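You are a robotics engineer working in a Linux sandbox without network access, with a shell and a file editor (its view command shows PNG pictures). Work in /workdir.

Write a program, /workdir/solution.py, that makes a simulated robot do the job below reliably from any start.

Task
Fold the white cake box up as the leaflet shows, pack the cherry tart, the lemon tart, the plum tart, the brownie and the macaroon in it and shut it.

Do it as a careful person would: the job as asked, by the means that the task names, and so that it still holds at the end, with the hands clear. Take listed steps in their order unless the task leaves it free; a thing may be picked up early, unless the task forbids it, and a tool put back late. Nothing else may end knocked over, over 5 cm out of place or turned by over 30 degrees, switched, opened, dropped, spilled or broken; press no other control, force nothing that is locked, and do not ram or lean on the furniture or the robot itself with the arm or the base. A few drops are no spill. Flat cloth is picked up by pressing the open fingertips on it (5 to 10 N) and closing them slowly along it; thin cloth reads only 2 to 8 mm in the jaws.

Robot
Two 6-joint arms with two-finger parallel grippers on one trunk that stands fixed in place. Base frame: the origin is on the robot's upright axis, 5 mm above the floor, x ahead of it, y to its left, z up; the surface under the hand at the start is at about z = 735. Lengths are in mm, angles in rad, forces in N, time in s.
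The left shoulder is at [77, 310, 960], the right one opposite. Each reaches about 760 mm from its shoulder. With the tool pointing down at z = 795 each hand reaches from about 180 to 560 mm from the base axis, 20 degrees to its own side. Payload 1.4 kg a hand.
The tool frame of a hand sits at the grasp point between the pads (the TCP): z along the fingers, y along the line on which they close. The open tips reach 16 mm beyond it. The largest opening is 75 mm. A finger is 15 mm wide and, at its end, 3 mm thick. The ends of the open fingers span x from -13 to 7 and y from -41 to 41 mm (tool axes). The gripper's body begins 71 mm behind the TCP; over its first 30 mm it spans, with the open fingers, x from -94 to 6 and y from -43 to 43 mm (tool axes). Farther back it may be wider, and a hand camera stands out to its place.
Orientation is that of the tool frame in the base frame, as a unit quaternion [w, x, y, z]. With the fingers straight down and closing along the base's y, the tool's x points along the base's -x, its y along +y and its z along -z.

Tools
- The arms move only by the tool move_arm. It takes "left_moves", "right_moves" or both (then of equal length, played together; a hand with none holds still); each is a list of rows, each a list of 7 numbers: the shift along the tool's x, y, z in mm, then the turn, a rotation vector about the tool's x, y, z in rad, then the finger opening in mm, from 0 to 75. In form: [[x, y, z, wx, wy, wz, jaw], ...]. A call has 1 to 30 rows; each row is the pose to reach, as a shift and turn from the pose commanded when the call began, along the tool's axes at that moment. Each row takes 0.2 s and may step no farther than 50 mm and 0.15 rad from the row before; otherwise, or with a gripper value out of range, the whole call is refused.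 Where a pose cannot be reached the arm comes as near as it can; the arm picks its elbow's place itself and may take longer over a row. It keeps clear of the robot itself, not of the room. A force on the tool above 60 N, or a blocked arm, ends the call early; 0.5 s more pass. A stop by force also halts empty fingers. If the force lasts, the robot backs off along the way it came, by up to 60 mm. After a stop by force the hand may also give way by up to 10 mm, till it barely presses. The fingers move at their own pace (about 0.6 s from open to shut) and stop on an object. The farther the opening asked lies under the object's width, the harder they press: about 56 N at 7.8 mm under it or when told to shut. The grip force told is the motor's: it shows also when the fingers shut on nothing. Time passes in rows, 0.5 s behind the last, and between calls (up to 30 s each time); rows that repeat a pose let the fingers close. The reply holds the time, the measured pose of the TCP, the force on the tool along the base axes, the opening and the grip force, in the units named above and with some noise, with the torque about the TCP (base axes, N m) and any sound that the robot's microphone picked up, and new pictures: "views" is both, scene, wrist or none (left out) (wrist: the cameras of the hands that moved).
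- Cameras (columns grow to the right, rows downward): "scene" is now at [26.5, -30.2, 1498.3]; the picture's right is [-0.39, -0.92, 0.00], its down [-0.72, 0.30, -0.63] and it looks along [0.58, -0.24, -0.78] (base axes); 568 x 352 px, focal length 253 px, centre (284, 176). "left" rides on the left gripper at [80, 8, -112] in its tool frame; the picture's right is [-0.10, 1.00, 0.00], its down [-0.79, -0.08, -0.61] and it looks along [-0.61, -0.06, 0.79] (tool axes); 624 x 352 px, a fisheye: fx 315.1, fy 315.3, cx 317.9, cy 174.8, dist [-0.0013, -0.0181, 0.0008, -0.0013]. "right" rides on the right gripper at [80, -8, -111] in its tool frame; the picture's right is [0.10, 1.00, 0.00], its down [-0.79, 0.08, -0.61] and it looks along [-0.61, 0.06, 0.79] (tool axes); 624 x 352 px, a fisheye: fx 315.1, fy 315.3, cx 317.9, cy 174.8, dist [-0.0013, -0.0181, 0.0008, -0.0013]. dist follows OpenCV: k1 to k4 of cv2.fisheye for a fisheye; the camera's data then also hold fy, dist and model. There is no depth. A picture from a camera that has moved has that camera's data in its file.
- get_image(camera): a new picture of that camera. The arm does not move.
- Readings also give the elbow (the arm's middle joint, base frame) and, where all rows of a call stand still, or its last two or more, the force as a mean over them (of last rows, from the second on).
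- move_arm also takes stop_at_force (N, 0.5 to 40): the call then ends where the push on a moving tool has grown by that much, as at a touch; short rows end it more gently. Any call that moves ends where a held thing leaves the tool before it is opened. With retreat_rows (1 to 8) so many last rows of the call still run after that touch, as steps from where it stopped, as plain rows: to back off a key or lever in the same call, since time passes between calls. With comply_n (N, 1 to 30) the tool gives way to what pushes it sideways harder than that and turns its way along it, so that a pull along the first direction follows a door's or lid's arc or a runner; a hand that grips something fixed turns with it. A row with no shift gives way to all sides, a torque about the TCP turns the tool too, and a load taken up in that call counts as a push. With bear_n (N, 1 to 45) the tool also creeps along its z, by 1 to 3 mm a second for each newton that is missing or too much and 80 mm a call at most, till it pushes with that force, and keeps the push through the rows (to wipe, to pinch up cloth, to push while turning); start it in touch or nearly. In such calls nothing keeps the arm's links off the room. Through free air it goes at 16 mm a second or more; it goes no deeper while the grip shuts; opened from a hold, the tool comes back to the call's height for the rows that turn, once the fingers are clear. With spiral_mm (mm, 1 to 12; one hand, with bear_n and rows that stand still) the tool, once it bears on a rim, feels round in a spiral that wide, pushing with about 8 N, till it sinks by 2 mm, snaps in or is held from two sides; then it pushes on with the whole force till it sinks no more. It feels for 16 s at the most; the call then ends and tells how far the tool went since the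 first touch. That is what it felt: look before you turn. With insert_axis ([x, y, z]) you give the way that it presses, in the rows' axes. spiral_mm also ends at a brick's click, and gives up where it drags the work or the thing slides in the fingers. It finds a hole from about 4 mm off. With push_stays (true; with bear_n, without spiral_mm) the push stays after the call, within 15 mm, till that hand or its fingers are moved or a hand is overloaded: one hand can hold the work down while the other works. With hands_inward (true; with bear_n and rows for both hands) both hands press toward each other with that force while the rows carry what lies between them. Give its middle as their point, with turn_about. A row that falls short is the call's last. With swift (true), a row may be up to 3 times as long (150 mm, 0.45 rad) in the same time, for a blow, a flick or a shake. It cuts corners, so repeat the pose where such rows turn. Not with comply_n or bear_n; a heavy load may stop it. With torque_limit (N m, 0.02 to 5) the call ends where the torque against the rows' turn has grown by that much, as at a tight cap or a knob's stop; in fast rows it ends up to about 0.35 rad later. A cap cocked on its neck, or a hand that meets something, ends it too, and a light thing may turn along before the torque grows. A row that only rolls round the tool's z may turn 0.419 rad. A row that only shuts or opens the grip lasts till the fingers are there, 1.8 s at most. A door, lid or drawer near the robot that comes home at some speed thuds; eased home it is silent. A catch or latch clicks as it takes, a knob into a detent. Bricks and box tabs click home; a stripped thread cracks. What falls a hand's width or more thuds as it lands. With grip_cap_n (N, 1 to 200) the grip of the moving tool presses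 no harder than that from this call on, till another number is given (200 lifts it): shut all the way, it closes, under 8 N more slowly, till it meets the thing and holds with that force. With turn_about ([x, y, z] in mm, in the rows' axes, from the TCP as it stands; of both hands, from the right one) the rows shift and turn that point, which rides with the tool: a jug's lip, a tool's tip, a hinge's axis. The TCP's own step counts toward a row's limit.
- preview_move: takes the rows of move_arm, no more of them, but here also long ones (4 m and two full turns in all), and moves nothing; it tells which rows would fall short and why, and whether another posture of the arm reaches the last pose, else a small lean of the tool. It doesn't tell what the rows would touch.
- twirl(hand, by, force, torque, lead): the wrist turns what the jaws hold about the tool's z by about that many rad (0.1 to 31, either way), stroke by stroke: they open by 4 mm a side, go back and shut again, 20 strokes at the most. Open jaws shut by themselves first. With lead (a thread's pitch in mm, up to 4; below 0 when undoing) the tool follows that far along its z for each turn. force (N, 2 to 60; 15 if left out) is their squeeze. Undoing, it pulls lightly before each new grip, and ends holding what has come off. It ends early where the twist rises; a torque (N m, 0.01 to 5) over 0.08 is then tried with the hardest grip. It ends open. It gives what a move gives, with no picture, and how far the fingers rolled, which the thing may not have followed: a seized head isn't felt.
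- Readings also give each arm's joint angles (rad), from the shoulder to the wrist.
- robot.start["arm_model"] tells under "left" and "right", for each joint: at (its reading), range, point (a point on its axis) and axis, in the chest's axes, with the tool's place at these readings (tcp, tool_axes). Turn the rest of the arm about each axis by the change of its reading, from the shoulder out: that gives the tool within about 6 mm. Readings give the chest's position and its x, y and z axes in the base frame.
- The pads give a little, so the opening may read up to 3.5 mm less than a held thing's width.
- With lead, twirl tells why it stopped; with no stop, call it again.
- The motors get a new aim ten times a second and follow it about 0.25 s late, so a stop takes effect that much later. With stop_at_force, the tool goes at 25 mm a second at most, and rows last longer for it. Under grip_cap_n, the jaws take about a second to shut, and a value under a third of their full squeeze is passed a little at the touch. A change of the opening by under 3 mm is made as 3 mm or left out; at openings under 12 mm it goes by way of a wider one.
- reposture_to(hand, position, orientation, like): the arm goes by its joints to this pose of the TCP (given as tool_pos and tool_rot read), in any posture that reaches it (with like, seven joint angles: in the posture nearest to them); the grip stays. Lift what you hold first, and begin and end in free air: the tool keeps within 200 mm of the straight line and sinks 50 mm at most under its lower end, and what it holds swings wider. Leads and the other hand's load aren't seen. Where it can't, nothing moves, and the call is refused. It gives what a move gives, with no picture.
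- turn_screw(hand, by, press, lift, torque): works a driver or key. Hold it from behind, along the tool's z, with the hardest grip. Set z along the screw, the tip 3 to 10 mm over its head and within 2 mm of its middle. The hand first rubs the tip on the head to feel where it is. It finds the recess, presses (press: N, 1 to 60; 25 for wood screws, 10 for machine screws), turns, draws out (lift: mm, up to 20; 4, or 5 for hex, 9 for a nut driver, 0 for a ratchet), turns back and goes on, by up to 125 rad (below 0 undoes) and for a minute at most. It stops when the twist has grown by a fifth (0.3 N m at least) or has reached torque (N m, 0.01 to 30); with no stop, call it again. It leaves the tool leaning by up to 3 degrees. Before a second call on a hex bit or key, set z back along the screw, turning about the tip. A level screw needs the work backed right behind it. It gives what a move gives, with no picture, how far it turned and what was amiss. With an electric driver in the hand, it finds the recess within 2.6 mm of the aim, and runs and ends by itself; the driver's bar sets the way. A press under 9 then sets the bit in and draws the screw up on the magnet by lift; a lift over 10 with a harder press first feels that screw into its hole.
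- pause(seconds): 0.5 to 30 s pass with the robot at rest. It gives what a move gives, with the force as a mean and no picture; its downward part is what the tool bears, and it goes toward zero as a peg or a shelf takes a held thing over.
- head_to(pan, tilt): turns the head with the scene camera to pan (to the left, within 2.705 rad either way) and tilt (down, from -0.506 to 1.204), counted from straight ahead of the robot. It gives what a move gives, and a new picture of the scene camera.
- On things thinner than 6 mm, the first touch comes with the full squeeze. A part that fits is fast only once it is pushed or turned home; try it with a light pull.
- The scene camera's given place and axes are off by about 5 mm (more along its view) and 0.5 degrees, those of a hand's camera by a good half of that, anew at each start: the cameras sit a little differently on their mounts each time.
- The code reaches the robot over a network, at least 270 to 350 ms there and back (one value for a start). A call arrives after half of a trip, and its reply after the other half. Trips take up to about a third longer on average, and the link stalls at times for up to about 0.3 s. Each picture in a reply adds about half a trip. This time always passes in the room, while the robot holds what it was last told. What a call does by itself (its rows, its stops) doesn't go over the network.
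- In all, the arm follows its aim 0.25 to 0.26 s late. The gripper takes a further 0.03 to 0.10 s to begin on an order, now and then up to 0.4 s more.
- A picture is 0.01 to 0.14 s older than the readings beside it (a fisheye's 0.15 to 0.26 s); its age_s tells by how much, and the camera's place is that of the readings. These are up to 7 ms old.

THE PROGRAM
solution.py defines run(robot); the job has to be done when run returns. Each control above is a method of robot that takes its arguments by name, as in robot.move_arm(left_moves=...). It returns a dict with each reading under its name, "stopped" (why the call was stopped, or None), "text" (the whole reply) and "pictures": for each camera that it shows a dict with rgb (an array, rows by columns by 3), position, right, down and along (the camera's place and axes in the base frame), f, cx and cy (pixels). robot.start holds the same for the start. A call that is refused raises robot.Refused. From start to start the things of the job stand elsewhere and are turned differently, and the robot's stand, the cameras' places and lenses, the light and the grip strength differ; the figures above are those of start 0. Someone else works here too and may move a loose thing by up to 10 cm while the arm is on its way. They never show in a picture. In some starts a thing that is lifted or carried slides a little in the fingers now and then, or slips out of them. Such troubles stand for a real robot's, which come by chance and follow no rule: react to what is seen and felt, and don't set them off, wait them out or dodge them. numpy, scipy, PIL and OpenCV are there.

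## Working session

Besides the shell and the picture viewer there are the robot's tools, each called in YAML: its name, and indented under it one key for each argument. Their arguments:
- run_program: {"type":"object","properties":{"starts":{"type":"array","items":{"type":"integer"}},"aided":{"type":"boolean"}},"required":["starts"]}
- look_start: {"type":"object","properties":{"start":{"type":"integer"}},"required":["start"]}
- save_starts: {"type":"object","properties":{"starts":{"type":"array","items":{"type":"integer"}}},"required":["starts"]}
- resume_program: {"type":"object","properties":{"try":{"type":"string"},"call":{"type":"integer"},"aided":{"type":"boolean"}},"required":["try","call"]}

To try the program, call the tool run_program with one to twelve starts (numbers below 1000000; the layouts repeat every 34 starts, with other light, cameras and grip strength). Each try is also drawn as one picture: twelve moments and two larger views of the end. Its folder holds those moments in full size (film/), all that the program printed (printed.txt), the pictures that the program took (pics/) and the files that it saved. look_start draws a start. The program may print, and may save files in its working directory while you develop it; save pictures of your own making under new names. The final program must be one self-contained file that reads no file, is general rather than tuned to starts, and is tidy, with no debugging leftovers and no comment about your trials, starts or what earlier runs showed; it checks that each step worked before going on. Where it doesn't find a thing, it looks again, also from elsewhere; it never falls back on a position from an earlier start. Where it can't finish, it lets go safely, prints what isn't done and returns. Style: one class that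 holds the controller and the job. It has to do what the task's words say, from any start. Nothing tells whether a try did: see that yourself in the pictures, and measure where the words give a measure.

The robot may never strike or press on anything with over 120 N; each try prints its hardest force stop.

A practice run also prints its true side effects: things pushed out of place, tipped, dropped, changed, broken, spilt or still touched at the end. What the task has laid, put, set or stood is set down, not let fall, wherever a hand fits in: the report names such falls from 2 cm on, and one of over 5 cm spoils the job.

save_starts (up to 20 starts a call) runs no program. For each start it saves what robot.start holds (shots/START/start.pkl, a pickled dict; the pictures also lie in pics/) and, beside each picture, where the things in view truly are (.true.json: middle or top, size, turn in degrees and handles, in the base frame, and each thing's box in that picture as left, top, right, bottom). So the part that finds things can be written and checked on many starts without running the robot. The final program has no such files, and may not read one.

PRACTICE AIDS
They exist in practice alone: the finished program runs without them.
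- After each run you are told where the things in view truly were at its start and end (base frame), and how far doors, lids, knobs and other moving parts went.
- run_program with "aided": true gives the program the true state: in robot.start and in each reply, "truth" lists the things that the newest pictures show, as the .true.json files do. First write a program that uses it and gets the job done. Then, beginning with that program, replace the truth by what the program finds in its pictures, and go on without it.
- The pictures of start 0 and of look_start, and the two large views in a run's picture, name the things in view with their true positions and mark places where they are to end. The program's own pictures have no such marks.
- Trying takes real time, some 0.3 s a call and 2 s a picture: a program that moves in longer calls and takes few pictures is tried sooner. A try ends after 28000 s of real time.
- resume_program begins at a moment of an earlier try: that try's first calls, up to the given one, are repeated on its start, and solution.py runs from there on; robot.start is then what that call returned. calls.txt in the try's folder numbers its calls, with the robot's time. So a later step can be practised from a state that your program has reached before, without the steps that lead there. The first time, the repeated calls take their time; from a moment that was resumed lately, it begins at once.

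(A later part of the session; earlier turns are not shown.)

View /tmp/a.png

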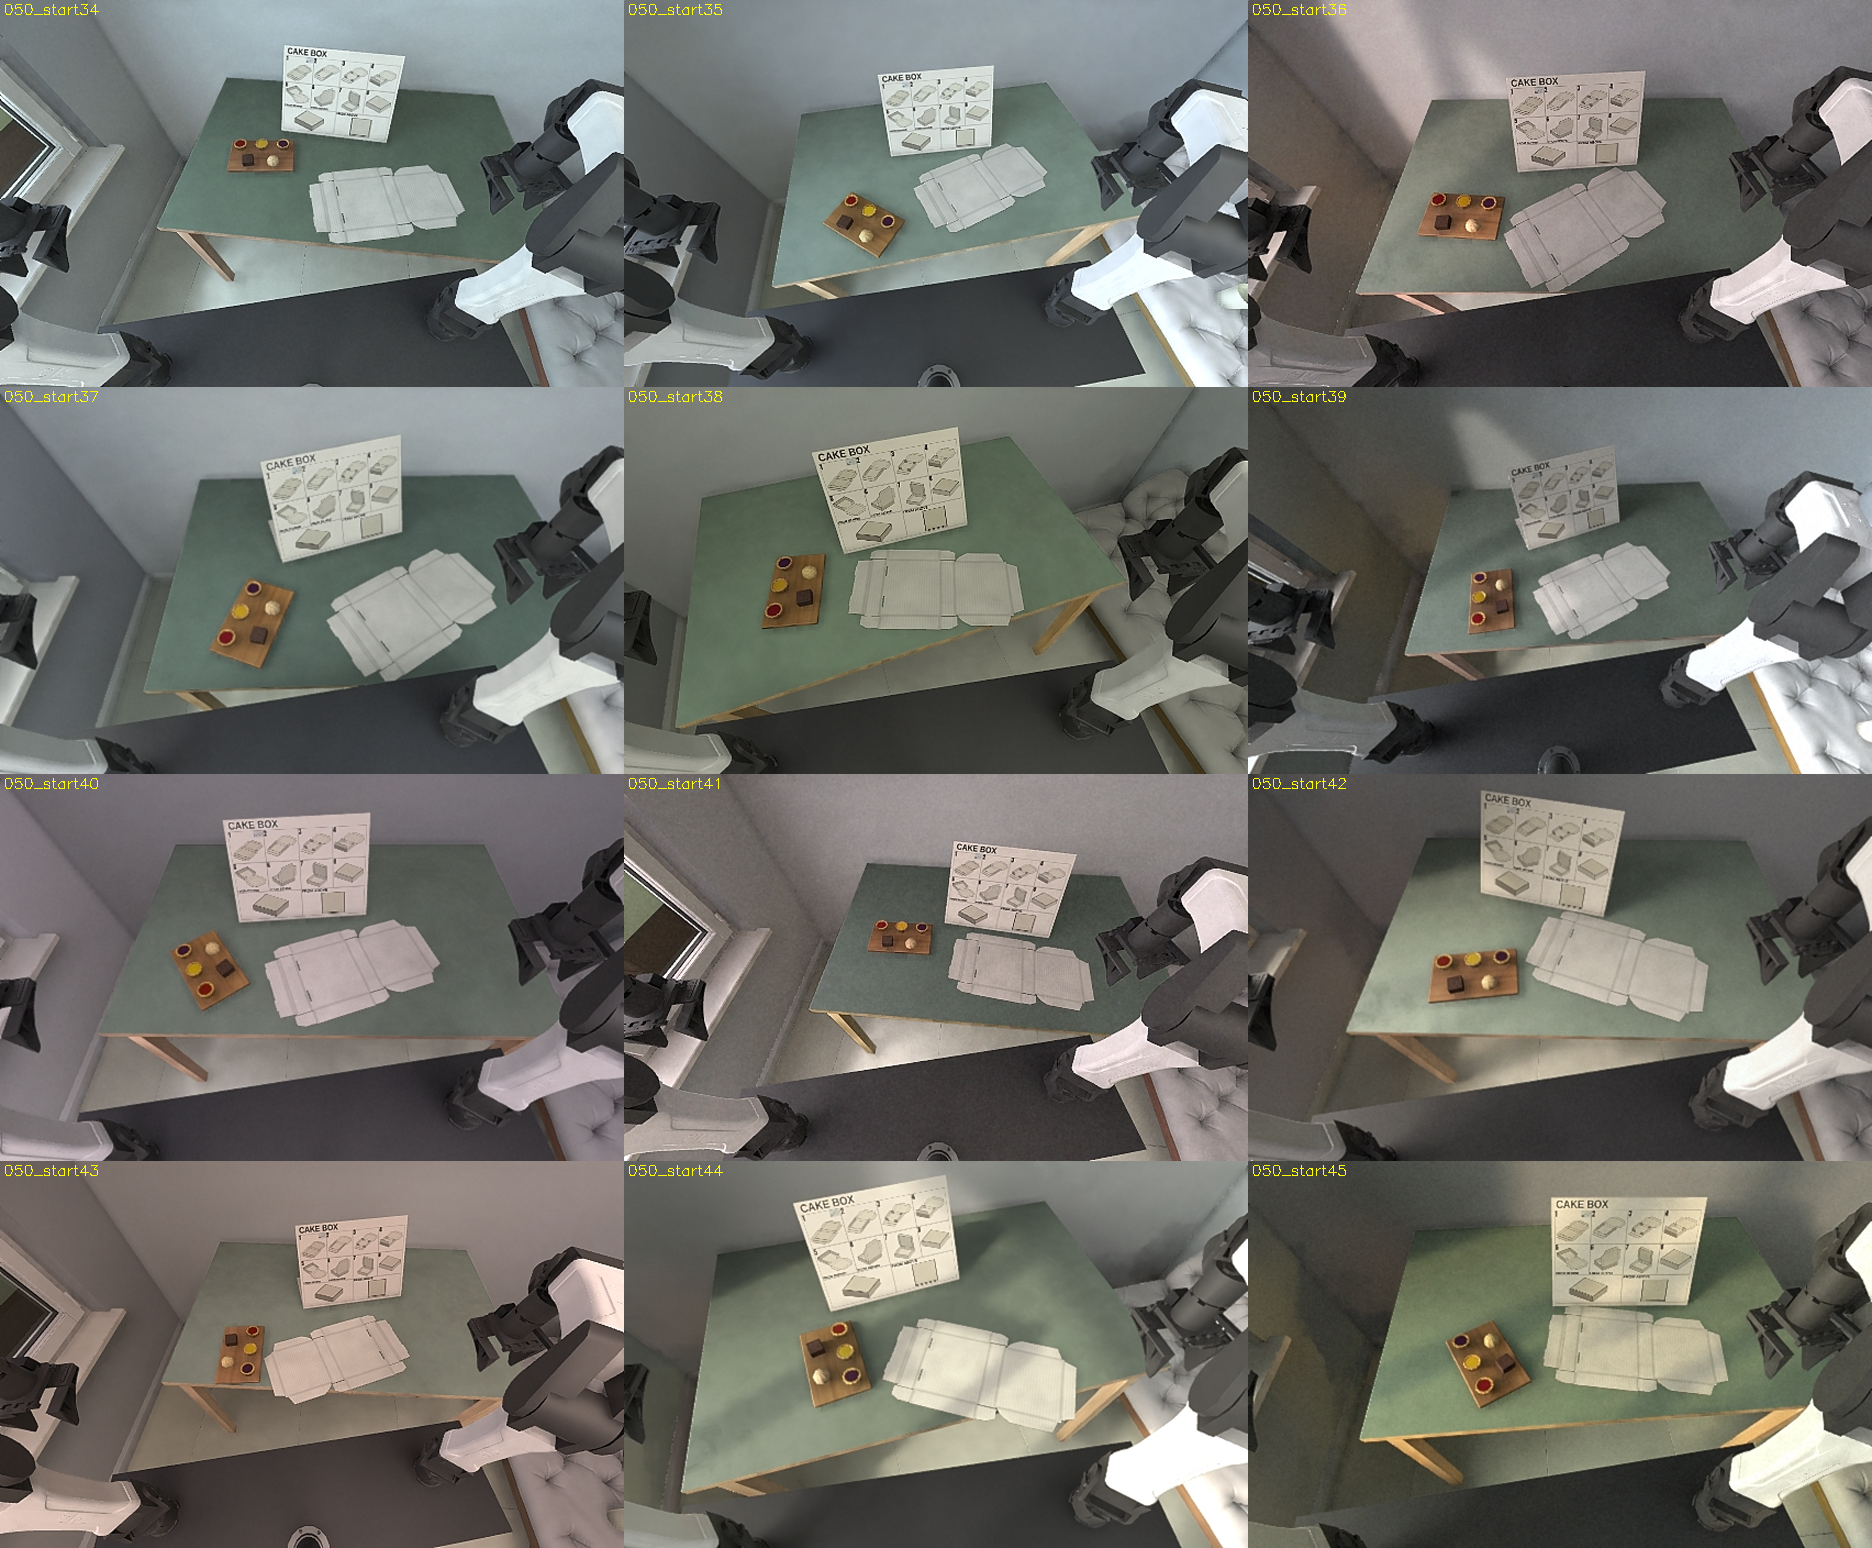

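```bash
cd /workdir && for r in 030 031 032 033; do echo == $r; tail -14 runs/${r}_start5/printed.txt | sed 's/sideR.*//' | cut -c1-140; done; sed -n '/^def exp/,/^STATE/p' runs/031_start5/solution.py | cut -c1-250 | head -12; python3 - <<'E'
import sys; sys.path.insert(0,'dev')
from logs import *
for r in runs('050_*'):
    L=load(r); t=[t for n,x,e in L for t in x.get('truth',[]) if 'leaflet' in t['name']]
    if t: print(r,{k:v for k,v in t[0].items() if k not in('name','box')})
L=load('033_start5')
for n,x,e in L:
    if 'heard' in x.get('text',''): print({k:v for k,v in x.items() if k not in('truth','pictures','text') and 'left' not in k and 'right' not in k})
E
```

```text
== 030
                      speed=90, hold=2, grip=200, views='wrist')
  File "solution.py", line 317, in move
    reply = self.call('move_arm', **arguments)
  File "solution.py", line 804, in call
    pre=s.state(); r=super().call(name,**a); s.ncall+=1; s.note(r)
                     ~~~~~~~~~~~~^^^^^^^^^^
  File "solution.py", line 253, in call
    reply = getattr(self.robot, name)(**arguments)
           ~~~~~~~~~~~~^^
Refused: 75.1 is not a number from 0 to 75
== 031
front=31 top=75 inner=2 fearR=67 fearL=59 
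   fit [135.3 163.4] box [ 409.9 -178.9  749.3] -160.0
   fit [206.9 250.9] box [ 409.7 -179.4  749.4] -159.8
held 71
above 73
74 push: out [ 72.3 104.5] in [103.5 166.8] w 70.0 g 0.1 F [-0.5 -0.9 -0.5] front=33 top=70 inner=1 
75 roll 35: out [80.5 97.9] in [110.5 139.7] w 51.7 g 0.0 F [-0.1 -5.   1.2] front=33 top=70 inner=1 
76 roll 25: out [83.6 80.7] in [117.1 113. ] w 46.8 g 0.1 F [-0.7 -4.8  0.1] front=33 top=70 inner=1 
77 roll 15: out [89.3 64.8] in [123.6  88.3] w 41.7 g 0.1 F [-0.8 -5.3  0.3] front=33 top=70 inner=1 
78 roll 10: out [91.5 60.9] in [119.   76.6] w 31.8 g 0.0 F [ 0.5 -1.2 -0.2] front=33 top=70 inner=1 
79 down: out [91.  35.7] in [111.1  44. ] w 21.8 g 0.0 F [ 0.1 -5.   1. ] front=33 top=70 inner=1 
80 down: out [91.6 28.6] in [107.4  34.2] w 16.8 g 0.1 F [-0.7 -7.8  0.6] front=33 top=70 inner=1 
81 squeeze: out [67.7 26.4] in [71.3 27.4] w 3.8 g 0.0 F [0.8 2.4 0.1] front=33 top=70 inner=1 
82 open: out [-7.1 80.5] in [27.8 80.4] w 34.9 g 0.0 F [0.3 9.9 0.3] front=24 top=61 
== 032
83 front held front=98 top=61 inner=1 
   fit [62.3 96.5] box [ 421.8 -174.9  749.3] -161.0
above 84
85 land: out [-16.2  -9.8] in [27.7 49.1] w 73.5 g 0.0 F [ 1.4  1.1 20.3] front=99 top=61 inner=1 
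86 roll (48, 67): out [-15.1 -10.1] in [31.2 37.5] w 66.4 g 1.8 F [ 0.1 -0.8 20.8] front=98 top=63 inner=2 
87 roll (40, 57): out [-11.3  -1.3] in [33.  37.3] w 58.7 g 5.9 F [-1.2 -6.6 21.2] front=99 top=64 inner=4 
88 roll (32, 47): out [-7.5  8.2] in [32.4 35.1] w 48.2 g 4.5 F [-1.5 -8.1 25.4] front=99 top=66 inner=4 
89 roll (25, 37): out [-3.6 12.7] in [31.1 31.1] w 39.3 g 3.9 F [-2.1 -7.7 26.4] front=98 top=68 inner=4 
90 roll (18, 27): out [ 1.2 17.6] in [31.1 29.6] w 32.2 g 9.1 F [-3.  -6.9 27. ] front=98 top=69 inner=4 
91 roll (15, 20): out [ 1.9 18.8] in [31.5 29.3] w 31.4 g 13.2 F [-1.2 -6.5 26.1] front=98 top=70 inner=4 
92 pinch: out [ 6.7 28.6] in [34.5 39.5] w 29.8 g 13.7 F [ 1.8  1.  11.2] front=98 top=71 inner=3 
93 pinch: out [ 7. 29.] in [32.1 38.8] w 26.9 g 28.1 F [ 0.4 -1.2 11.8] front=98 top=72 inner=2 
94 open: out [-45.5  68.5] in [-15.3  85.7] w 34.7 g 0.0 F [ 1.8  1.2 -1.2] front=98 top=70 inner=1 
front=57 top=70 inner=1 
== 033
83 R: out [-11.5  31. ] in [36.4  1.8] w 56.1 g 0.2 F [ 1.1 -1.5 27.7] front=81 top=66 inner=1 
   fit [65.6 87. ] box [ 421.7 -173.9  749.3] -160.9
above 84
85 land: out [-16.5  -9.9] in [27.9 49. ] w 73.8 g 0.0 F [-0.1 -0.7 21.3] front=81 top=69 inner=2 
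86 roll (48, 67): out [-15.7  -9.9] in [30.2 37.4] w 65.9 g 0.0 F [-1.4 -0.1 20.3] front=84 top=80 inner=5 
87 roll (40, 57): out [-14.9  -9.4] in [30.8 27. ] w 58.5 g 0.0 F [-0.8 -3.8 21.1] front=84 top=96 inner=8 
88 roll (32, 47): out [-12.   -8.3] in [29.6 17.6] w 48.9 g 2.7 F [-0.9  0.8 15.6] front=86 top=85 inner=42 
89 roll (25, 37): out [-12.2  -9. ] in [21.3  5.5] w 36.5 g 0.1 F [ 0.3 -1.6 21. ] front=88 top=98 inner=49 
90 roll (18, 27): out [-9.1 -8.7] in [18.3  0.1] w 28.8 g 2.6 F [-2.8 -3.3 21.2] front=88 top=98 inner=58 
91 roll (15, 20): out [-4.2 -8.7] in [18.7 -2.1] w 23.8 g 11.6 F [-1.7 -3.1 20.8] front=88 top=98 inner=59 
92 pinch: out [-2.3 -5.1] in [20.3  2. ] w 23.7 g 11.2 F [-1.   0.4  1.4] front=88 top=97 inner=60 
93 pinch: out [-2.4 -5.1] in [19.6  1.8] w 23.1 g 30.8 F [3.6 4.3 3. ] front=88 top=96 inner=62 
94 open: out [-47.   68.2] in [-16.6  85.5] w 35.0 g 0.0 F [ 2.2  2.  -1.2] front=82 top=74 inner=34 
front=51 top=74 inner=34 
def exp(s):
    Dev.quiet=True
    if s.ncall==23:
        for name in ('sideL','sideR'): fold(s,name,163,82,tries=2)
        print('sides',s.ncall)
        for name in ('fearR','fearL','bearR','bearL'):
            s.fold_ear(name,choose(s,name,hands=('right',))); print(s.ncall,angs(s,('sideR','sideL',name)),s.tbox())
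    if s.ncall<=45:
        fold(s,'top',150,60); print(angs(s)); print('curled',s.ncall)
        fold(s,'front',92,20); print(angs(s))
        s.travel('right',PARK['right'])
        r=s.travel('left',s.vantage('left',apply(s.box(),[0,20,0]),205),75,hold=2,views='wrist'); sync(s,r)
050_start38 {'centre': [766.0, -8.0, 873.0], 'size': [420.0, 193.0, 265.0], 'yaw': -81.0, 'tilt': 0, 'foot_top_z': [740.0, 1006.0]}
050_start40 {'centre': [785.0, -77.0, 877.0], 'size': [420.0, 193.0, 265.0], 'yaw': -94.0, 'tilt': 0, 'foot_top_z': [744.0, 1009.0]}
```

```bash
cd /workdir && for r in 034 035 036; do echo == $r; tail -22 runs/${r}_start5/printed.txt | sed 's/sideR.*//' | cut -c1-140;  sed -n '/^def exp/,/^STATE/p' runs/${r}_start5/solution.py | cut -c1-200 | grep -v STATE| head -14; done; head -30 runs/031_start5/printed.txt | grep -v fit | cut -c1-150
```

```text
== 034
front=88 top=98 inner=59 
92 roll 10: out [-2.8 -6.1] in [21.3 -1.7] w 24.5 g 9.2 F [ 0.3 -1.5 11.1] front=88 top=97 inner=60 
Traceback (most recent call last):
  File "solution.py", line 858, in run
    try: exp(s)
         ~~~^^^
  File "solution.py", line 928, in exp
    go('roll 3',al(2,3,17,6),grip=13)
    ~~^^^^^^^^^^^^^^^^^^^^^^^^^^^^^^^
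  File "solution.py", line 925, in go
    r=s.move(**{h:list(ways)},speed=k.pop('speed',45),hold=k.pop('hold',1),views='wrist',**k); where(s,h,s.crease('front'),tag)
  File "solution.py", line 308, in move
    aims = {hand: np.vstack([self.aim[hand], self.aims(hand, own)]) for hand, own in rows.items()}
                                             ~~~~~~~~~^^^^^^^^^^^
  File "solution.py", line 296, in aims
    raise Trouble(f'the {hand} arm cannot reach a pose')
<run_path>.Trouble: the left arm cannot reach a pose
def exp(s):
    Dev.quiet=True; sync(s); h='left'
    sr,sl=Stance('right',1,-50,12),Stance('left',-1,45,0)
    al=lambda *a,**k: s.astride(s.crease('front',sl.along)@pose(about(UP,180),[0,0,-CARD]),sl,*a,**k)
    def go(tag,*ways,**k):
        r=s.move(**{h:list(ways)},speed=k.pop('speed',45),hold=k.pop('hold',1),views='wrist',**k); where(s,h,s.crease('front'),tag)
    w=s.goal['right']; r=s.move(right=[w._replace(push=w.push/3),Way(w.pose@pose(p=[0,0,-3]),w.jaw+8),Way(w.pose@pose(p=[0,0,-90]))],grip=200,speed=80,hold=1,views='wrist'); print(s.tangles())
    go('roll 10',al(3,10,22,press=10),grip=13)
    go('roll 3',al(2,3,17,6),grip=13)
    for g in (13,25,40): go(f'pinch {g}',al(2,0,3,7),hold=4,grip=g)
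    go('open',al(10,0,35,8),al(10,0,35,8),al(10,10,35,70),grip=200)
    go('look',al(60,30,75,90))
== 035
93 roll 3: out [-1.3  3.4] in [23.5  5.2] w 24.8 g 10.0 F [-4.5 -9.8  0.3] front=88 top=97 inner=60 back=1 
       [88.4, 97.1, 60.1] [389.0, -87.0, 798.0] [393.0, -97.0, 779.0]
94 pinch 13: out [-5.8  8.1] in [19.   8.8] w 24.8 g 10.9 F [1.5 5.  1.1] front=88 top=97 inner=60 back=3 
       [88.4, 96.9, 60.4] [389.0, -84.0, 802.0] [393.0, -94.0, 783.0]
95 pinch 20: out [-7.2  6.3] in [17.4  6.9] w 24.6 g 16.1 F [-4.3 -9.1  0.9] front=88 top=96 inner=61 back=3 
       [88.4, 96.4, 61.2] [388.0, -82.0, 800.0] [392.0, -92.0, 781.0]
96 pinch 30: out [-3.8  7.1] in [12.9  7.5] w 16.7 g 27.4 F [-5.1 -9.3  1.1] front=89 top=76 inner=92 back=3 
       [88.6, 76.4, 92.5] [390.0, -86.0, 803.0] [392.0, -92.0, 783.0]
97 pinch 45: out [-0.6  7.2] in [10.5  7.4] w 11.1 g 53.5 F [1.2 1.9 1.4] front=90 top=70 inner=107 back=3 
       [89.6, 70.2, 106.9] [391.0, -88.0, 802.0] [392.0, -91.0, 783.0]
98 open: out [-10.7  67.3] in [23.9 73.1] w 35.1 g 0.0 F [2.4 5.8 0.5] front=90 top=71 inner=106 
       [89.5, 70.6, 106.5] [390.0, -87.0, 794.0] [392.0, -91.0, 775.0]
99 look: out [-60.5  89.3] in [  4.7 126.4] w 75.0 g 0.1 F [ 1.2  1.4 -0.3] front=90 top=71 inner=106 
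       [89.5, 70.6, 106.5] [390.0, -87.0, 794.0] [392.0, -91.0, 775.0]
def exp(s):
    Dev.quiet=True; sync(s); h='left'
    sl=Stance('left',-1,45,12)
    al=lambda *a,**k: s.astride(s.crease('front',sl.along)@pose(about(UP,180),[0,0,-CARD]),sl,*a,**k)
    def go(tag,*ways,**k):
        r=s.move(**{h:list(ways)},speed=k.pop('speed',45),hold=k.pop('hold',1),views='wrist',**k); where(s,h,s.crease('front'),tag); print('      ',[s.truth[n]['now'] for n in('front','top','inner')],
    go('roll 3',al(2,3,17,2),grip=13)
    for g in (13,20,30,45): go(f'pinch {g}',al(2,0,3,3),hold=4,grip=g)
    go('open',al(10,0,35,8),al(10,0,35,8),al(10,10,35,70),grip=200)
    go('look',al(60,30,75,90))
== 036
   fit [ 77.3 115.3] box [ 420.  -165.   749.3] -159.1
102 down: out [-17.9   8.7] in [21.7  8.6] w 39.6 g 0.2 F [-6.3  1.6  1.8] front=90 top=71 inner=106 
       [89.5, 70.6, 106.5]
at 102
103 pinch: out [-1.2  8.6] in [7.2 8.6] w 8.4 g 53.8 F [ 2.2 -1.9  0. ] front=90 top=71 inner=109 back=-0 
       [89.9, 71.1, 109.2]
104 press: out [-1.7  6.1] in [6.7 6. ] w 8.4 g 54.1 F [ 4.3  0.1 23. ] front=90 top=72 inner=109 
       [90.0, 71.5, 108.8]
105 in: out [0.4 5.9] in [9.6 5.2] w 9.2 g 53.7 F [ 2.3 -4.8 21.5] front=91 top=77 inner=104 
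       [90.6, 76.7, 103.9]
106 out: out [-2.5  5.9] in [5.9 6.5] w 8.4 g 53.9 F [-2.9  1.7 23.4] front=90 top=75 inner=105 back=-1 
       [89.7, 75.0, 105.4]
  !! 107 heard: click, click
107 open: out [-16.6  67.4] in [23.9 67.5] w 40.5 g 0.0 F [ 0.8 -0.8 -0.6] front=89 top=82 inner=97 
       [89.3, 82.3, 96.6]
def exp(s):
    Dev.quiet=True; sync(s); h='right'
    s.travel('left',PARK['left'])
    C=s.crease('front',0)
    def w(z,lean,jaw,f=0):
        M=C@pose(about([1,0,0],-lean),[0,-3.4,z])@pose(np.diag([-1,1,-1.]))@pose(p=-TIP); return Way(M,float(jaw),np.r_[0,0,-f,0,0,0.])
    def go(tag,*ways,**k):
        r=s.move(**{h:list(ways)},speed=k.pop('speed',45),hold=k.pop('hold',3),views='wrist',**k); where(s,h,s.crease('front'),tag); print('      ',[s.truth[n]['now'] for n in('front','top','inner')])
    r=s.travel(h,w(65,0,40).pose,40,hold=2,views='wrist'); sync(s,r); C=s.crease('front',0)
    go('down',w(8,0,40)); print('at',s.ncall)
    go('pinch',w(8,0,0),hold=5,grip=200)
    go('press',w(8,0,0,20))
    go('in',w(8,-8,0,20))
    go('out',w(8,6,0,20))
top choice (60, 0.0, Stance(hand='right', flip=1, along=0, pitch=0))
45-50 top plan 53 was 39.9 w 59.6 g 12.7 -> 15 box[410, -181, 752] y-160 t0
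50-52 top plan 66 was 54.1 w 57.8 g 8.5 -> 24 box[410, -180, 752] y-160 t0
52-55 top plan 150 was 76.2 w 48.2 g 10.2 -> 31 box[410, -180, 752] y-160 t0
55-58 top plan 150 was 135.4 w 16.9 g 1.2 -> 74 box[410, -180, 752] y-160 t0
front=0 top=75 inner=1 fearR=67 fearL=52 sideR=81 sideL=83
curled 58
front choice (60, 0.0, Stance(hand='right', flip=1, along=0, pitch=0))
58-61 front plan 44 was 41.5 w 51.7 g 9.9 -> 13 box[410, -179, 752] y-160 t0
61-64 front plan 92 was 67.3 w 52.8 g 10.3 -> 32 box[410, -179, 752] y-160 t0
front=31 top=75 inner=2 fearR=67 fearL=59 sideR=76 sideL=72
held 71
above 73
74 push: out [ 72.3 104.5] in [103.5 166.8] w 70.0 g 0.1 F [-0.5 -0.9 -0.5] front=33 top=70 inner=1 sideR=73 fearR=67 bearR=65 sideL=70 bearL=54 box[4
75 roll 35: out [80.5 97.9] in [110.5 139.7] w 51.7 g 0.0 F [-0.1 -5.   1.2] front=33 top=70 inner=1 sideR=73 fearR=67 bearR=65 sideL=70 bearL=54 box[
76 roll 25: out [83.6 80.7] in [117.1 113. ] w 46.8 g 0.1 F [-0.7 -4.8  0.1] front=33 top=70 inner=1 sideR=73 fearR=67 bearR=65 sideL=70 bearL=54 box[
77 roll 15: out [89.3 64.8] in [123.6  88.3] w 41.7 g 0.1 F [-0.8 -5.3  0.3] front=33 top=70 inner=1 sideR=73 fearR=67 bearR=65 sideL=70 bearL=54 box[
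78 roll 10: out [91.5 60.9] in [119.   76.6] w 31.8 g 0.0 F [ 0.5 -1.2 -0.2] front=33 top=70 inner=1 sideR=73 fearR=67 bearR=65 sideL=70 bearL=54 box[
79 down: out [91.  35.7] in [111.1  44. ] w 21.8 g 0.0 F [ 0.1 -5.   1. ] front=33 top=70 inner=1 sideR=73 fearR=67 bearR=65 sideL=70 bearL=54 box[419
80 down: out [91.6 28.6] in [107.4  34.2] w 16.8 g 0.1 F [-0.7 -7.8  0.6] front=33 top=70 inner=1 sideR=73 fearR=67 bearR=65 sideL=70 bearL=54 box[419
81 squeeze: out [67.7 26.4] in [71.3 27.4] w 3.8 g 0.0 F [0.8 2.4 0.1] front=33 top=70 inner=1 sideR=73 fearR=67 bearR=65 fearL=58 bearL=54 box[419, -
82 open: out [-7.1 80.5] in [27.8 80.4] w 34.9 g 0.0 F [0.3 9.9 0.3] front=24 top=61 sideR=73 fearR=67 bearR=65 sideL=70 bearL=54 box[419, -195, 751] 
```

```bash
cd /workdir && rm -f /tmp/*.png; python3 - <<'E'
import sys; sys.path.insert(0,'dev')
from logs import *
ims=[]
for r in runs('050_*')[::2]:
    L=load(r); p=[x for n,x,e in L if x.get('pictures')][-2]; ims.append(p['pictures']['left']['rgb'])
L=load('046_start5'); P={e['n']:x for n,x,e in L if e and x.get('pictures')}
for n in (167,168,170,175,189,201): ims.append(P[n]['pictures']['left']['rgb'])
sheet(ims,3,k=.95)
E
```

```text
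(no output)
```

View /tmp/a.png

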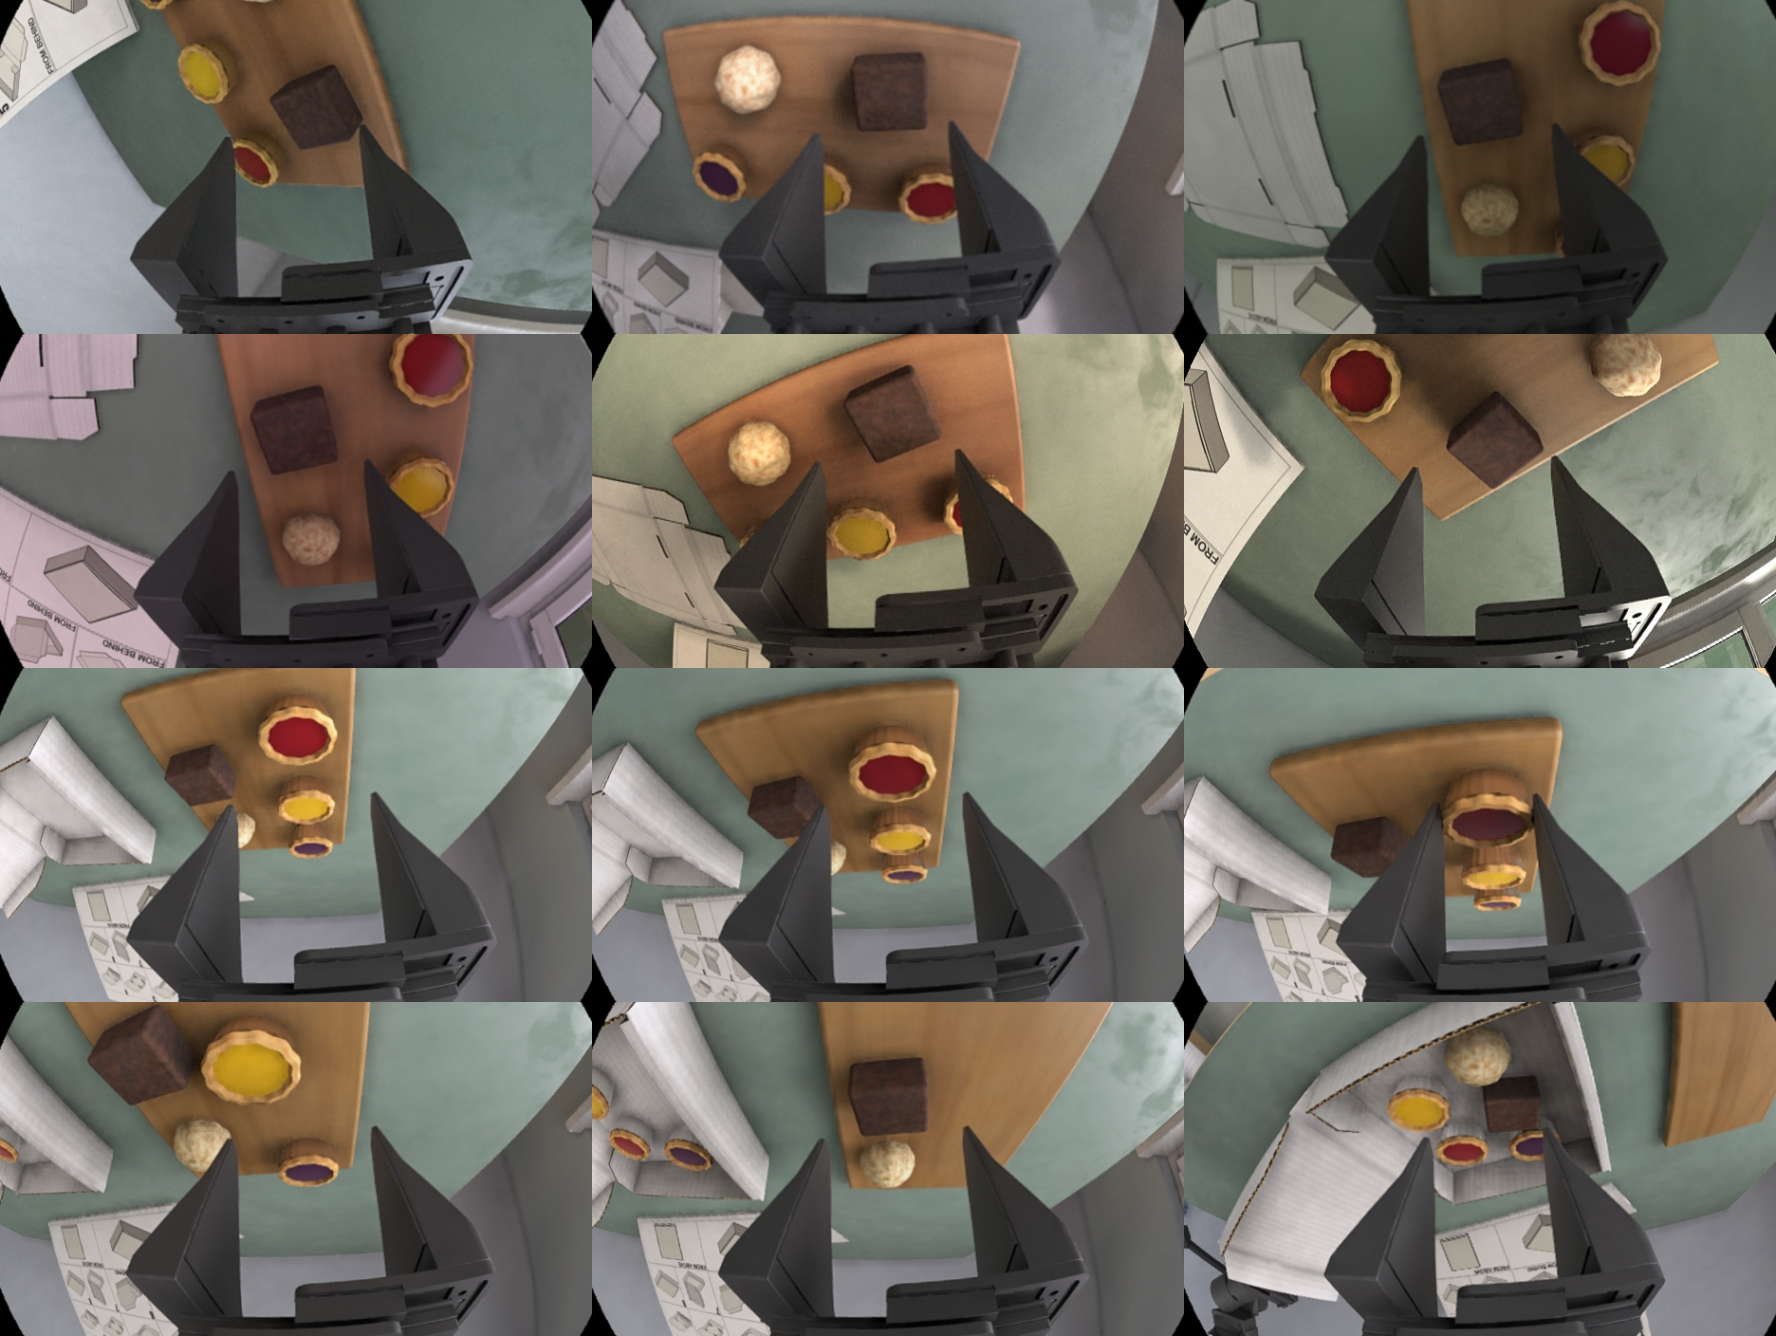

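```bash
cd /workdir && ls dev && wc -l dev/*.py && cat dev/mk.sh && cat dev/p0_head.py
```

```text
an1.py
an2.py
an3.py
an4.py
an5.py
an_arms.py
base0.py
cam.py
dbg.py
earsim.py
exp.py
exp_arms.py
exp_click.py
exp_horn.py
exp_lift.py
exp_lift2.py
exp_pack.py
exp_roll.py
exp_shut.py
exp_stroke.py
exp_stroke2.py
exp_tuck.py
fake.py
kin.py
lib.py
logs.py
lp.py
mk.sh
mont.py
old_p1.txt
ortho.py
p0_head.py
p1_arm.py
p2_see.py
p3_fold.py
reach.py
vis.py
    19 dev/an1.py
    31 dev/an2.py
    38 dev/an3.py
    29 dev/an4.py
    33 dev/an5.py
    19 dev/an_arms.py
    67 dev/base0.py
    17 dev/cam.py
   153 dev/dbg.py
    37 dev/earsim.py
    14 dev/exp.py
    27 dev/exp_arms.py
    15 dev/exp_click.py
    15 dev/exp_horn.py
    30 dev/exp_lift.py
    23 dev/exp_lift2.py
    15 dev/exp_pack.py
    34 dev/exp_roll.py
    79 dev/exp_shut.py
    36 dev/exp_stroke.py
    27 dev/exp_stroke2.py
    15 dev/exp_tuck.py
    33 dev/fake.py
    49 dev/kin.py
   948 dev/lib.py
    10 dev/logs.py
    15 dev/lp.py
    13 dev/mont.py
    18 dev/ortho.py
   190 dev/p0_head.py
   254 dev/p1_arm.py
   219 dev/p2_see.py
   132 dev/p3_fold.py
    16 dev/reach.py
   143 dev/vis.py
  2813 total
#!/bin/bash
# mk.sh [expfile] [run folder, call number to resume after]
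cd /workdir; cat dev/p[0-9]*_*.py dev/dbg.py > dev/lib.py; cat dev/lib.py ${1:-dev/exp.py} > solution.py
if [ -n "$2" ]; then python3 - "$2" "$3" >> solution.py <<'P'
import sys,pickle,base64,zlib
L=pickle.load(open(sys.argv[1]+'/log.pkl','rb')); e=[e for _,_,e in L if e and e['n']==int(sys.argv[2])+1][0]
print('STATE=%r'%base64.b64encode(zlib.compress(pickle.dumps(e['pre']))))
P
fi
python3 -c "import solution"
"""Folds the cake box as its leaflet shows, packs the five pastries in it and shuts it.

Lengths are in mm and poses are 4x4 matrices. The box frame has its origin on the table under the
middle of the box's floor, u towards the box's right side, v towards its back and z up.
"""
from collections import namedtuple
from functools import partial

import cv2
import numpy as np
from scipy.spatial import ConvexHull
from scipy.spatial.distance import cdist
from scipy.spatial.transform import Rotation

HANDS = ('left', 'right')
OTHER = {'left': 'right', 'right': 'left'}
UP = np.array([0., 0., 1.])


def rotation(vector):
    return cv2.Rodrigues(np.asarray(vector, float))[0]


def rotvec(matrix):
    return Rotation.from_matrix(matrix).as_rotvec()


def unit(v):
    v = np.asarray(v, float)
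    return v / (np.linalg.norm(v, axis=-1, keepdims=True) + 1e-12)


def about(axis, degrees):
    return rotation(unit(axis) * np.radians(degrees))


def pose(R=np.eye(3), p=(0, 0, 0)):
    M = np.eye(4)
    M[:3, :3], M[:3, 3] = R, p
    return M


def inverse(M):
    return pose(M[:3, :3].T, -M[:3, :3].T @ M[:3, 3])


def apply(M, points):
    return np.asarray(points, float) @ M[:3, :3].T + M[:3, 3]


def nudged(M, twist):
    """The pose shifted by twist[:3] and turned on the spot by twist[3:]."""
    return pose(rotation(twist[3:]) @ M[:3, :3], M[:3, 3] + twist[:3])


def gap(A, B):
    """The twist that nudges pose A into pose B."""
    return np.r_[B[:3, 3] - A[:3, 3], rotvec(B[:3, :3] @ A[:3, :3].T)]


def inside(polygon, points):
    a = np.asarray(polygon, float)
    b = np.roll(a, -1, 0)
    x, y = points[:, 0, None], points[:, 1, None]
    cross = (b[:, 0] - a[:, 0]) * (y - a[:, 1]) / (b[:, 1] - a[:, 1] + 1e-12) + a[:, 0]
    return (((a[:, 1] > y) != (b[:, 1] > y)) & (x < cross)).sum(1) % 2 == 1


def project(picture, points):
    """Pixels of points that are given in the camera's own frame."""
    x, y, z = points[..., 0], points[..., 1], points[..., 2]
    if picture.get('model') == 'fisheye':
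        r = np.hypot(x, y) + 1e-9
        angle = np.arctan2(r, z)
        scale = angle * np.polyval([*picture['dist'][::-1], 1], np.minimum(angle, 1.4) ** 2) / r
    else:
        scale = 1 / np.maximum(z, 1.)
    return np.stack([picture['cx'] + picture['f'] * scale * x,
                     picture['cy'] + picture.get('fy', picture['f']) * scale * y], -1)


def rays(picture, pixels):
    """Unit rays through pixels, in the camera's own frame."""
    pixels = np.asarray(pixels, float)
    x = (pixels[..., 0] - picture['cx']) / picture['f']
    y = (pixels[..., 1] - picture['cy']) / picture.get('fy', picture['f'])
    if picture.get('model') != 'fisheye':
        return unit(np.stack([x, y, np.ones_like(x)], -1))
    angle = r = np.hypot(x, y) + 1e-9
    for _ in range(6):
        angle = r / np.polyval([*picture['dist'][::-1], 1], angle ** 2)
    return np.stack([np.sin(angle) * x / r, np.sin(angle) * y / r, np.cos(angle)], -1)


def sample(image, pixels):
    pixels = np.asarray(pixels, np.float32)
    return cv2.remap(image, pixels[..., 0], pixels[..., 1], cv2.INTER_LINEAR, borderMode=cv2.BORDER_REPLICATE)


def corners(low, high):
    return np.array([[x, y, z] for x in (low[0], high[0]) for y in (low[1], high[1]) for z in (low[2], high[2])], float)


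def filled(vertices):
    """Points along the edges of a convex body."""
    pairs = np.unique(np.sort(ConvexHull(vertices).simplices[:, [[0, 1], [1, 2], [2, 0]]].reshape(-1, 2)), axis=0)
    return np.unique(np.vstack([np.linspace(a, b, int(np.linalg.norm(b - a) / 18) + 2) for a, b in vertices[pairs]]), axis=0)


def blank_panels():
    """name: (parent, point on the crease, direction away from the crease, outline), on the flat blank."""
    def both(half):
        return half + [(-u, v) for u, v in half[::-1]]

    panels = {
        'floor': (None, None, None, both([(96.5, -86.5), (96.5, 86.5)])),
        'front': ('floor', (0, -86.5), (0, -1), both([(97.7, -127.7), (97.7, -86.5)])),
        'top': ('front', (0, -127.7), (0, -1), both([(93.7, -134.5), (93.7, -127.7)])),
        'inner': ('top', (0, -134.5), (0, -1), both([(37.5, -173.4), (37.5, -176.1), (72, -176.1), (72, -173.4),
                                                     (91.7, -173.4), (93, -134.5)])),
        'back': ('floor', (0, 86.5), (0, 1), both([(96.5, 86.5), (96.5, 127.5)])),
        'lid': ('back', (0, 127.5), (0, 1), both([(92.3, 127.5), (92.3, 290.5)])),
        'flap': ('lid', (0, 290.5), (0, 1), both([(86.2, 290.5), (75.2, 323.5)]))}
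    for name, s in (('R', 1), ('L', -1)):
        def mirrored(points):
            return [(s * u, v) for u, v in points][::s]

        panels['side' + name] = ('floor', (s * 96.5, 0), (s, 0), mirrored(
            [(96.5, -83.2), (137.5, -83.2), (137.5, 83.2), (96.5, 83.2)]))
        panels['fear' + name] = ('side' + name, (s * 117, -83.2), (0, -1), mirrored(
            [(99.8, -135.3), (124.3, -135.3), (135.4, -117.5), (135.4, -83.2), (99.8, -83.2)]))
        panels['bear' + name] = ('side' + name, (s * 117, 83.2), (0, 1), mirrored(
            [(99.5, 83.2), (135.4, 83.2), (135.4, 112.7), (124.3, 130.8), (99.5, 130.8)]))
        panels['wing' + name] = ('lid', (s * 92.3, 209), (s, 0), mirrored(
            [(92.3, 132), (102, 135.8), (111, 145.2), (118.3, 155.8), (124.8, 170), (124.8, 271), (92.3, 284)]))
    return panels


CARD = 3.
PANELS = blank_panels()
NAMES = list(PANELS)
LENGTH = {name: ((np.array(outline) - point) @ away).max() for name, (_, point, away, outline) in PANELS.items() if point}
LENGTH['inner'] = 39.
SLOTS = [[(s * 36.5, -77.6), (s * 72.8, -77.6), (s * 72.8, -81.4), (s * 36.5, -81.4)][::s] for s in (1, -1)]

# The right arm at zero angles, from the chest; the left one is its mirror image.
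AXIS_POINTS = np.array([[60, -300, 0], [80, -300, 0], [80, -300, 264], [20, -300, 509], [20, -300, 583],
                        [20, -300, 583]], float)
AXES = np.array([[0, 0, 1], [0, 1, 0], [0, 1, 0], [0, 1, 0], [1, 0, 0], [0, 1, 0]], float)
TOOL = pose(about([1, 0, 0], -90), [64, -133.7, 583])
MIRROR = {'right': np.eye(4), 'left': np.diag([1., -1, 1, 1])}
SPAN = np.array([[-2.58, -1.53, .3, -1.535, .04, -2.055], [3.01, 2.05, 3.05, 1.535, 3.1, 2.055]])
STIFFNESS = np.array([68, 68, 68, 8.5, 8.5, 8.5]) * 1000
JOINT_LAG = np.array([.005, .011, .010, .008, .008, .008])

# In the tool frame: one finger with the jaws shut, the rest of the hand, and the end of the fingers.
FINGER = np.array([[6.5, 0, 16], [6.5, 2.5, 16], [-5.5, 0, 16], [-5.5, 2.5, 16], [7, 0, -66], [7, 25, -66],
                   [7, 25, -50], [7, 8, -12], [-56, 0, -36], [-56, 20, -40], [-94, 0, -55], [-94, 25, -55]], float)
BODY = [corners((-94, -45, -100), (7, 45, -62)), corners((-78, -34, -190), (-10, 34, -100)),
        corners((-10, -22, -126), (95, 22, -98))]
FILLED = [filled(part) for part in [FINGER] + BODY]
TIP = np.array([.5, 0, 16])

# A waypoint: true pose, jaw opening, the push to exert there (force and moment) and speed in mm a second.
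Way = namedtuple('Way', 'pose jaw push speed', defaults=(None, np.zeros(6), None))

# How a hand stands to a crease: which way round, where along it, and how far it leans to its camera's side.
Stance = namedtuple('Stance', 'hand flip along pitch')

# A stroke presses this hard (N) and rolls this far. A crease keeps the share SET of what it was bent beyond
# FLEX, and counts as flat below FLAT (degrees).
PRESS, TILT, SET, FLEX, FLAT = 24., 32., .62, 14., 8.

# The two sweeps that turn an ear in: where an upright finger braces, how far that place moves inward for each
# degree that the finger leans to the side wall, and the headings and openings of the jaws.
EAR_SWEEPS = [((69, 57), .3, [(26, 75.), (54, 67), (73, 53), (93, 32)]),
              ((68, 33), .58, [(52, 75.), (70, 68), (83, 54), (88, 36), (89, 16)])]

# Layout of the filter's state: the box's pose, each arm's joint offsets and remaining pose error,
# the scene camera's pose error and the angles of the creases (degrees).
BOX = slice(0, 6)
OFFSETS = {'left': slice(6, 12), 'right': slice(18, 24)}
SLACK = {'left': slice(12, 18), 'right': slice(24, 30), 'scene': slice(30, 36)}
CREASE = {name: 35 + i for i, name in enumerate(NAMES) if i}
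SLACK_SD = np.array([1.5, 1.5, 1.5, .006, .006, .006])


class Trouble(Exception):
    """A step that could not be done."""
```

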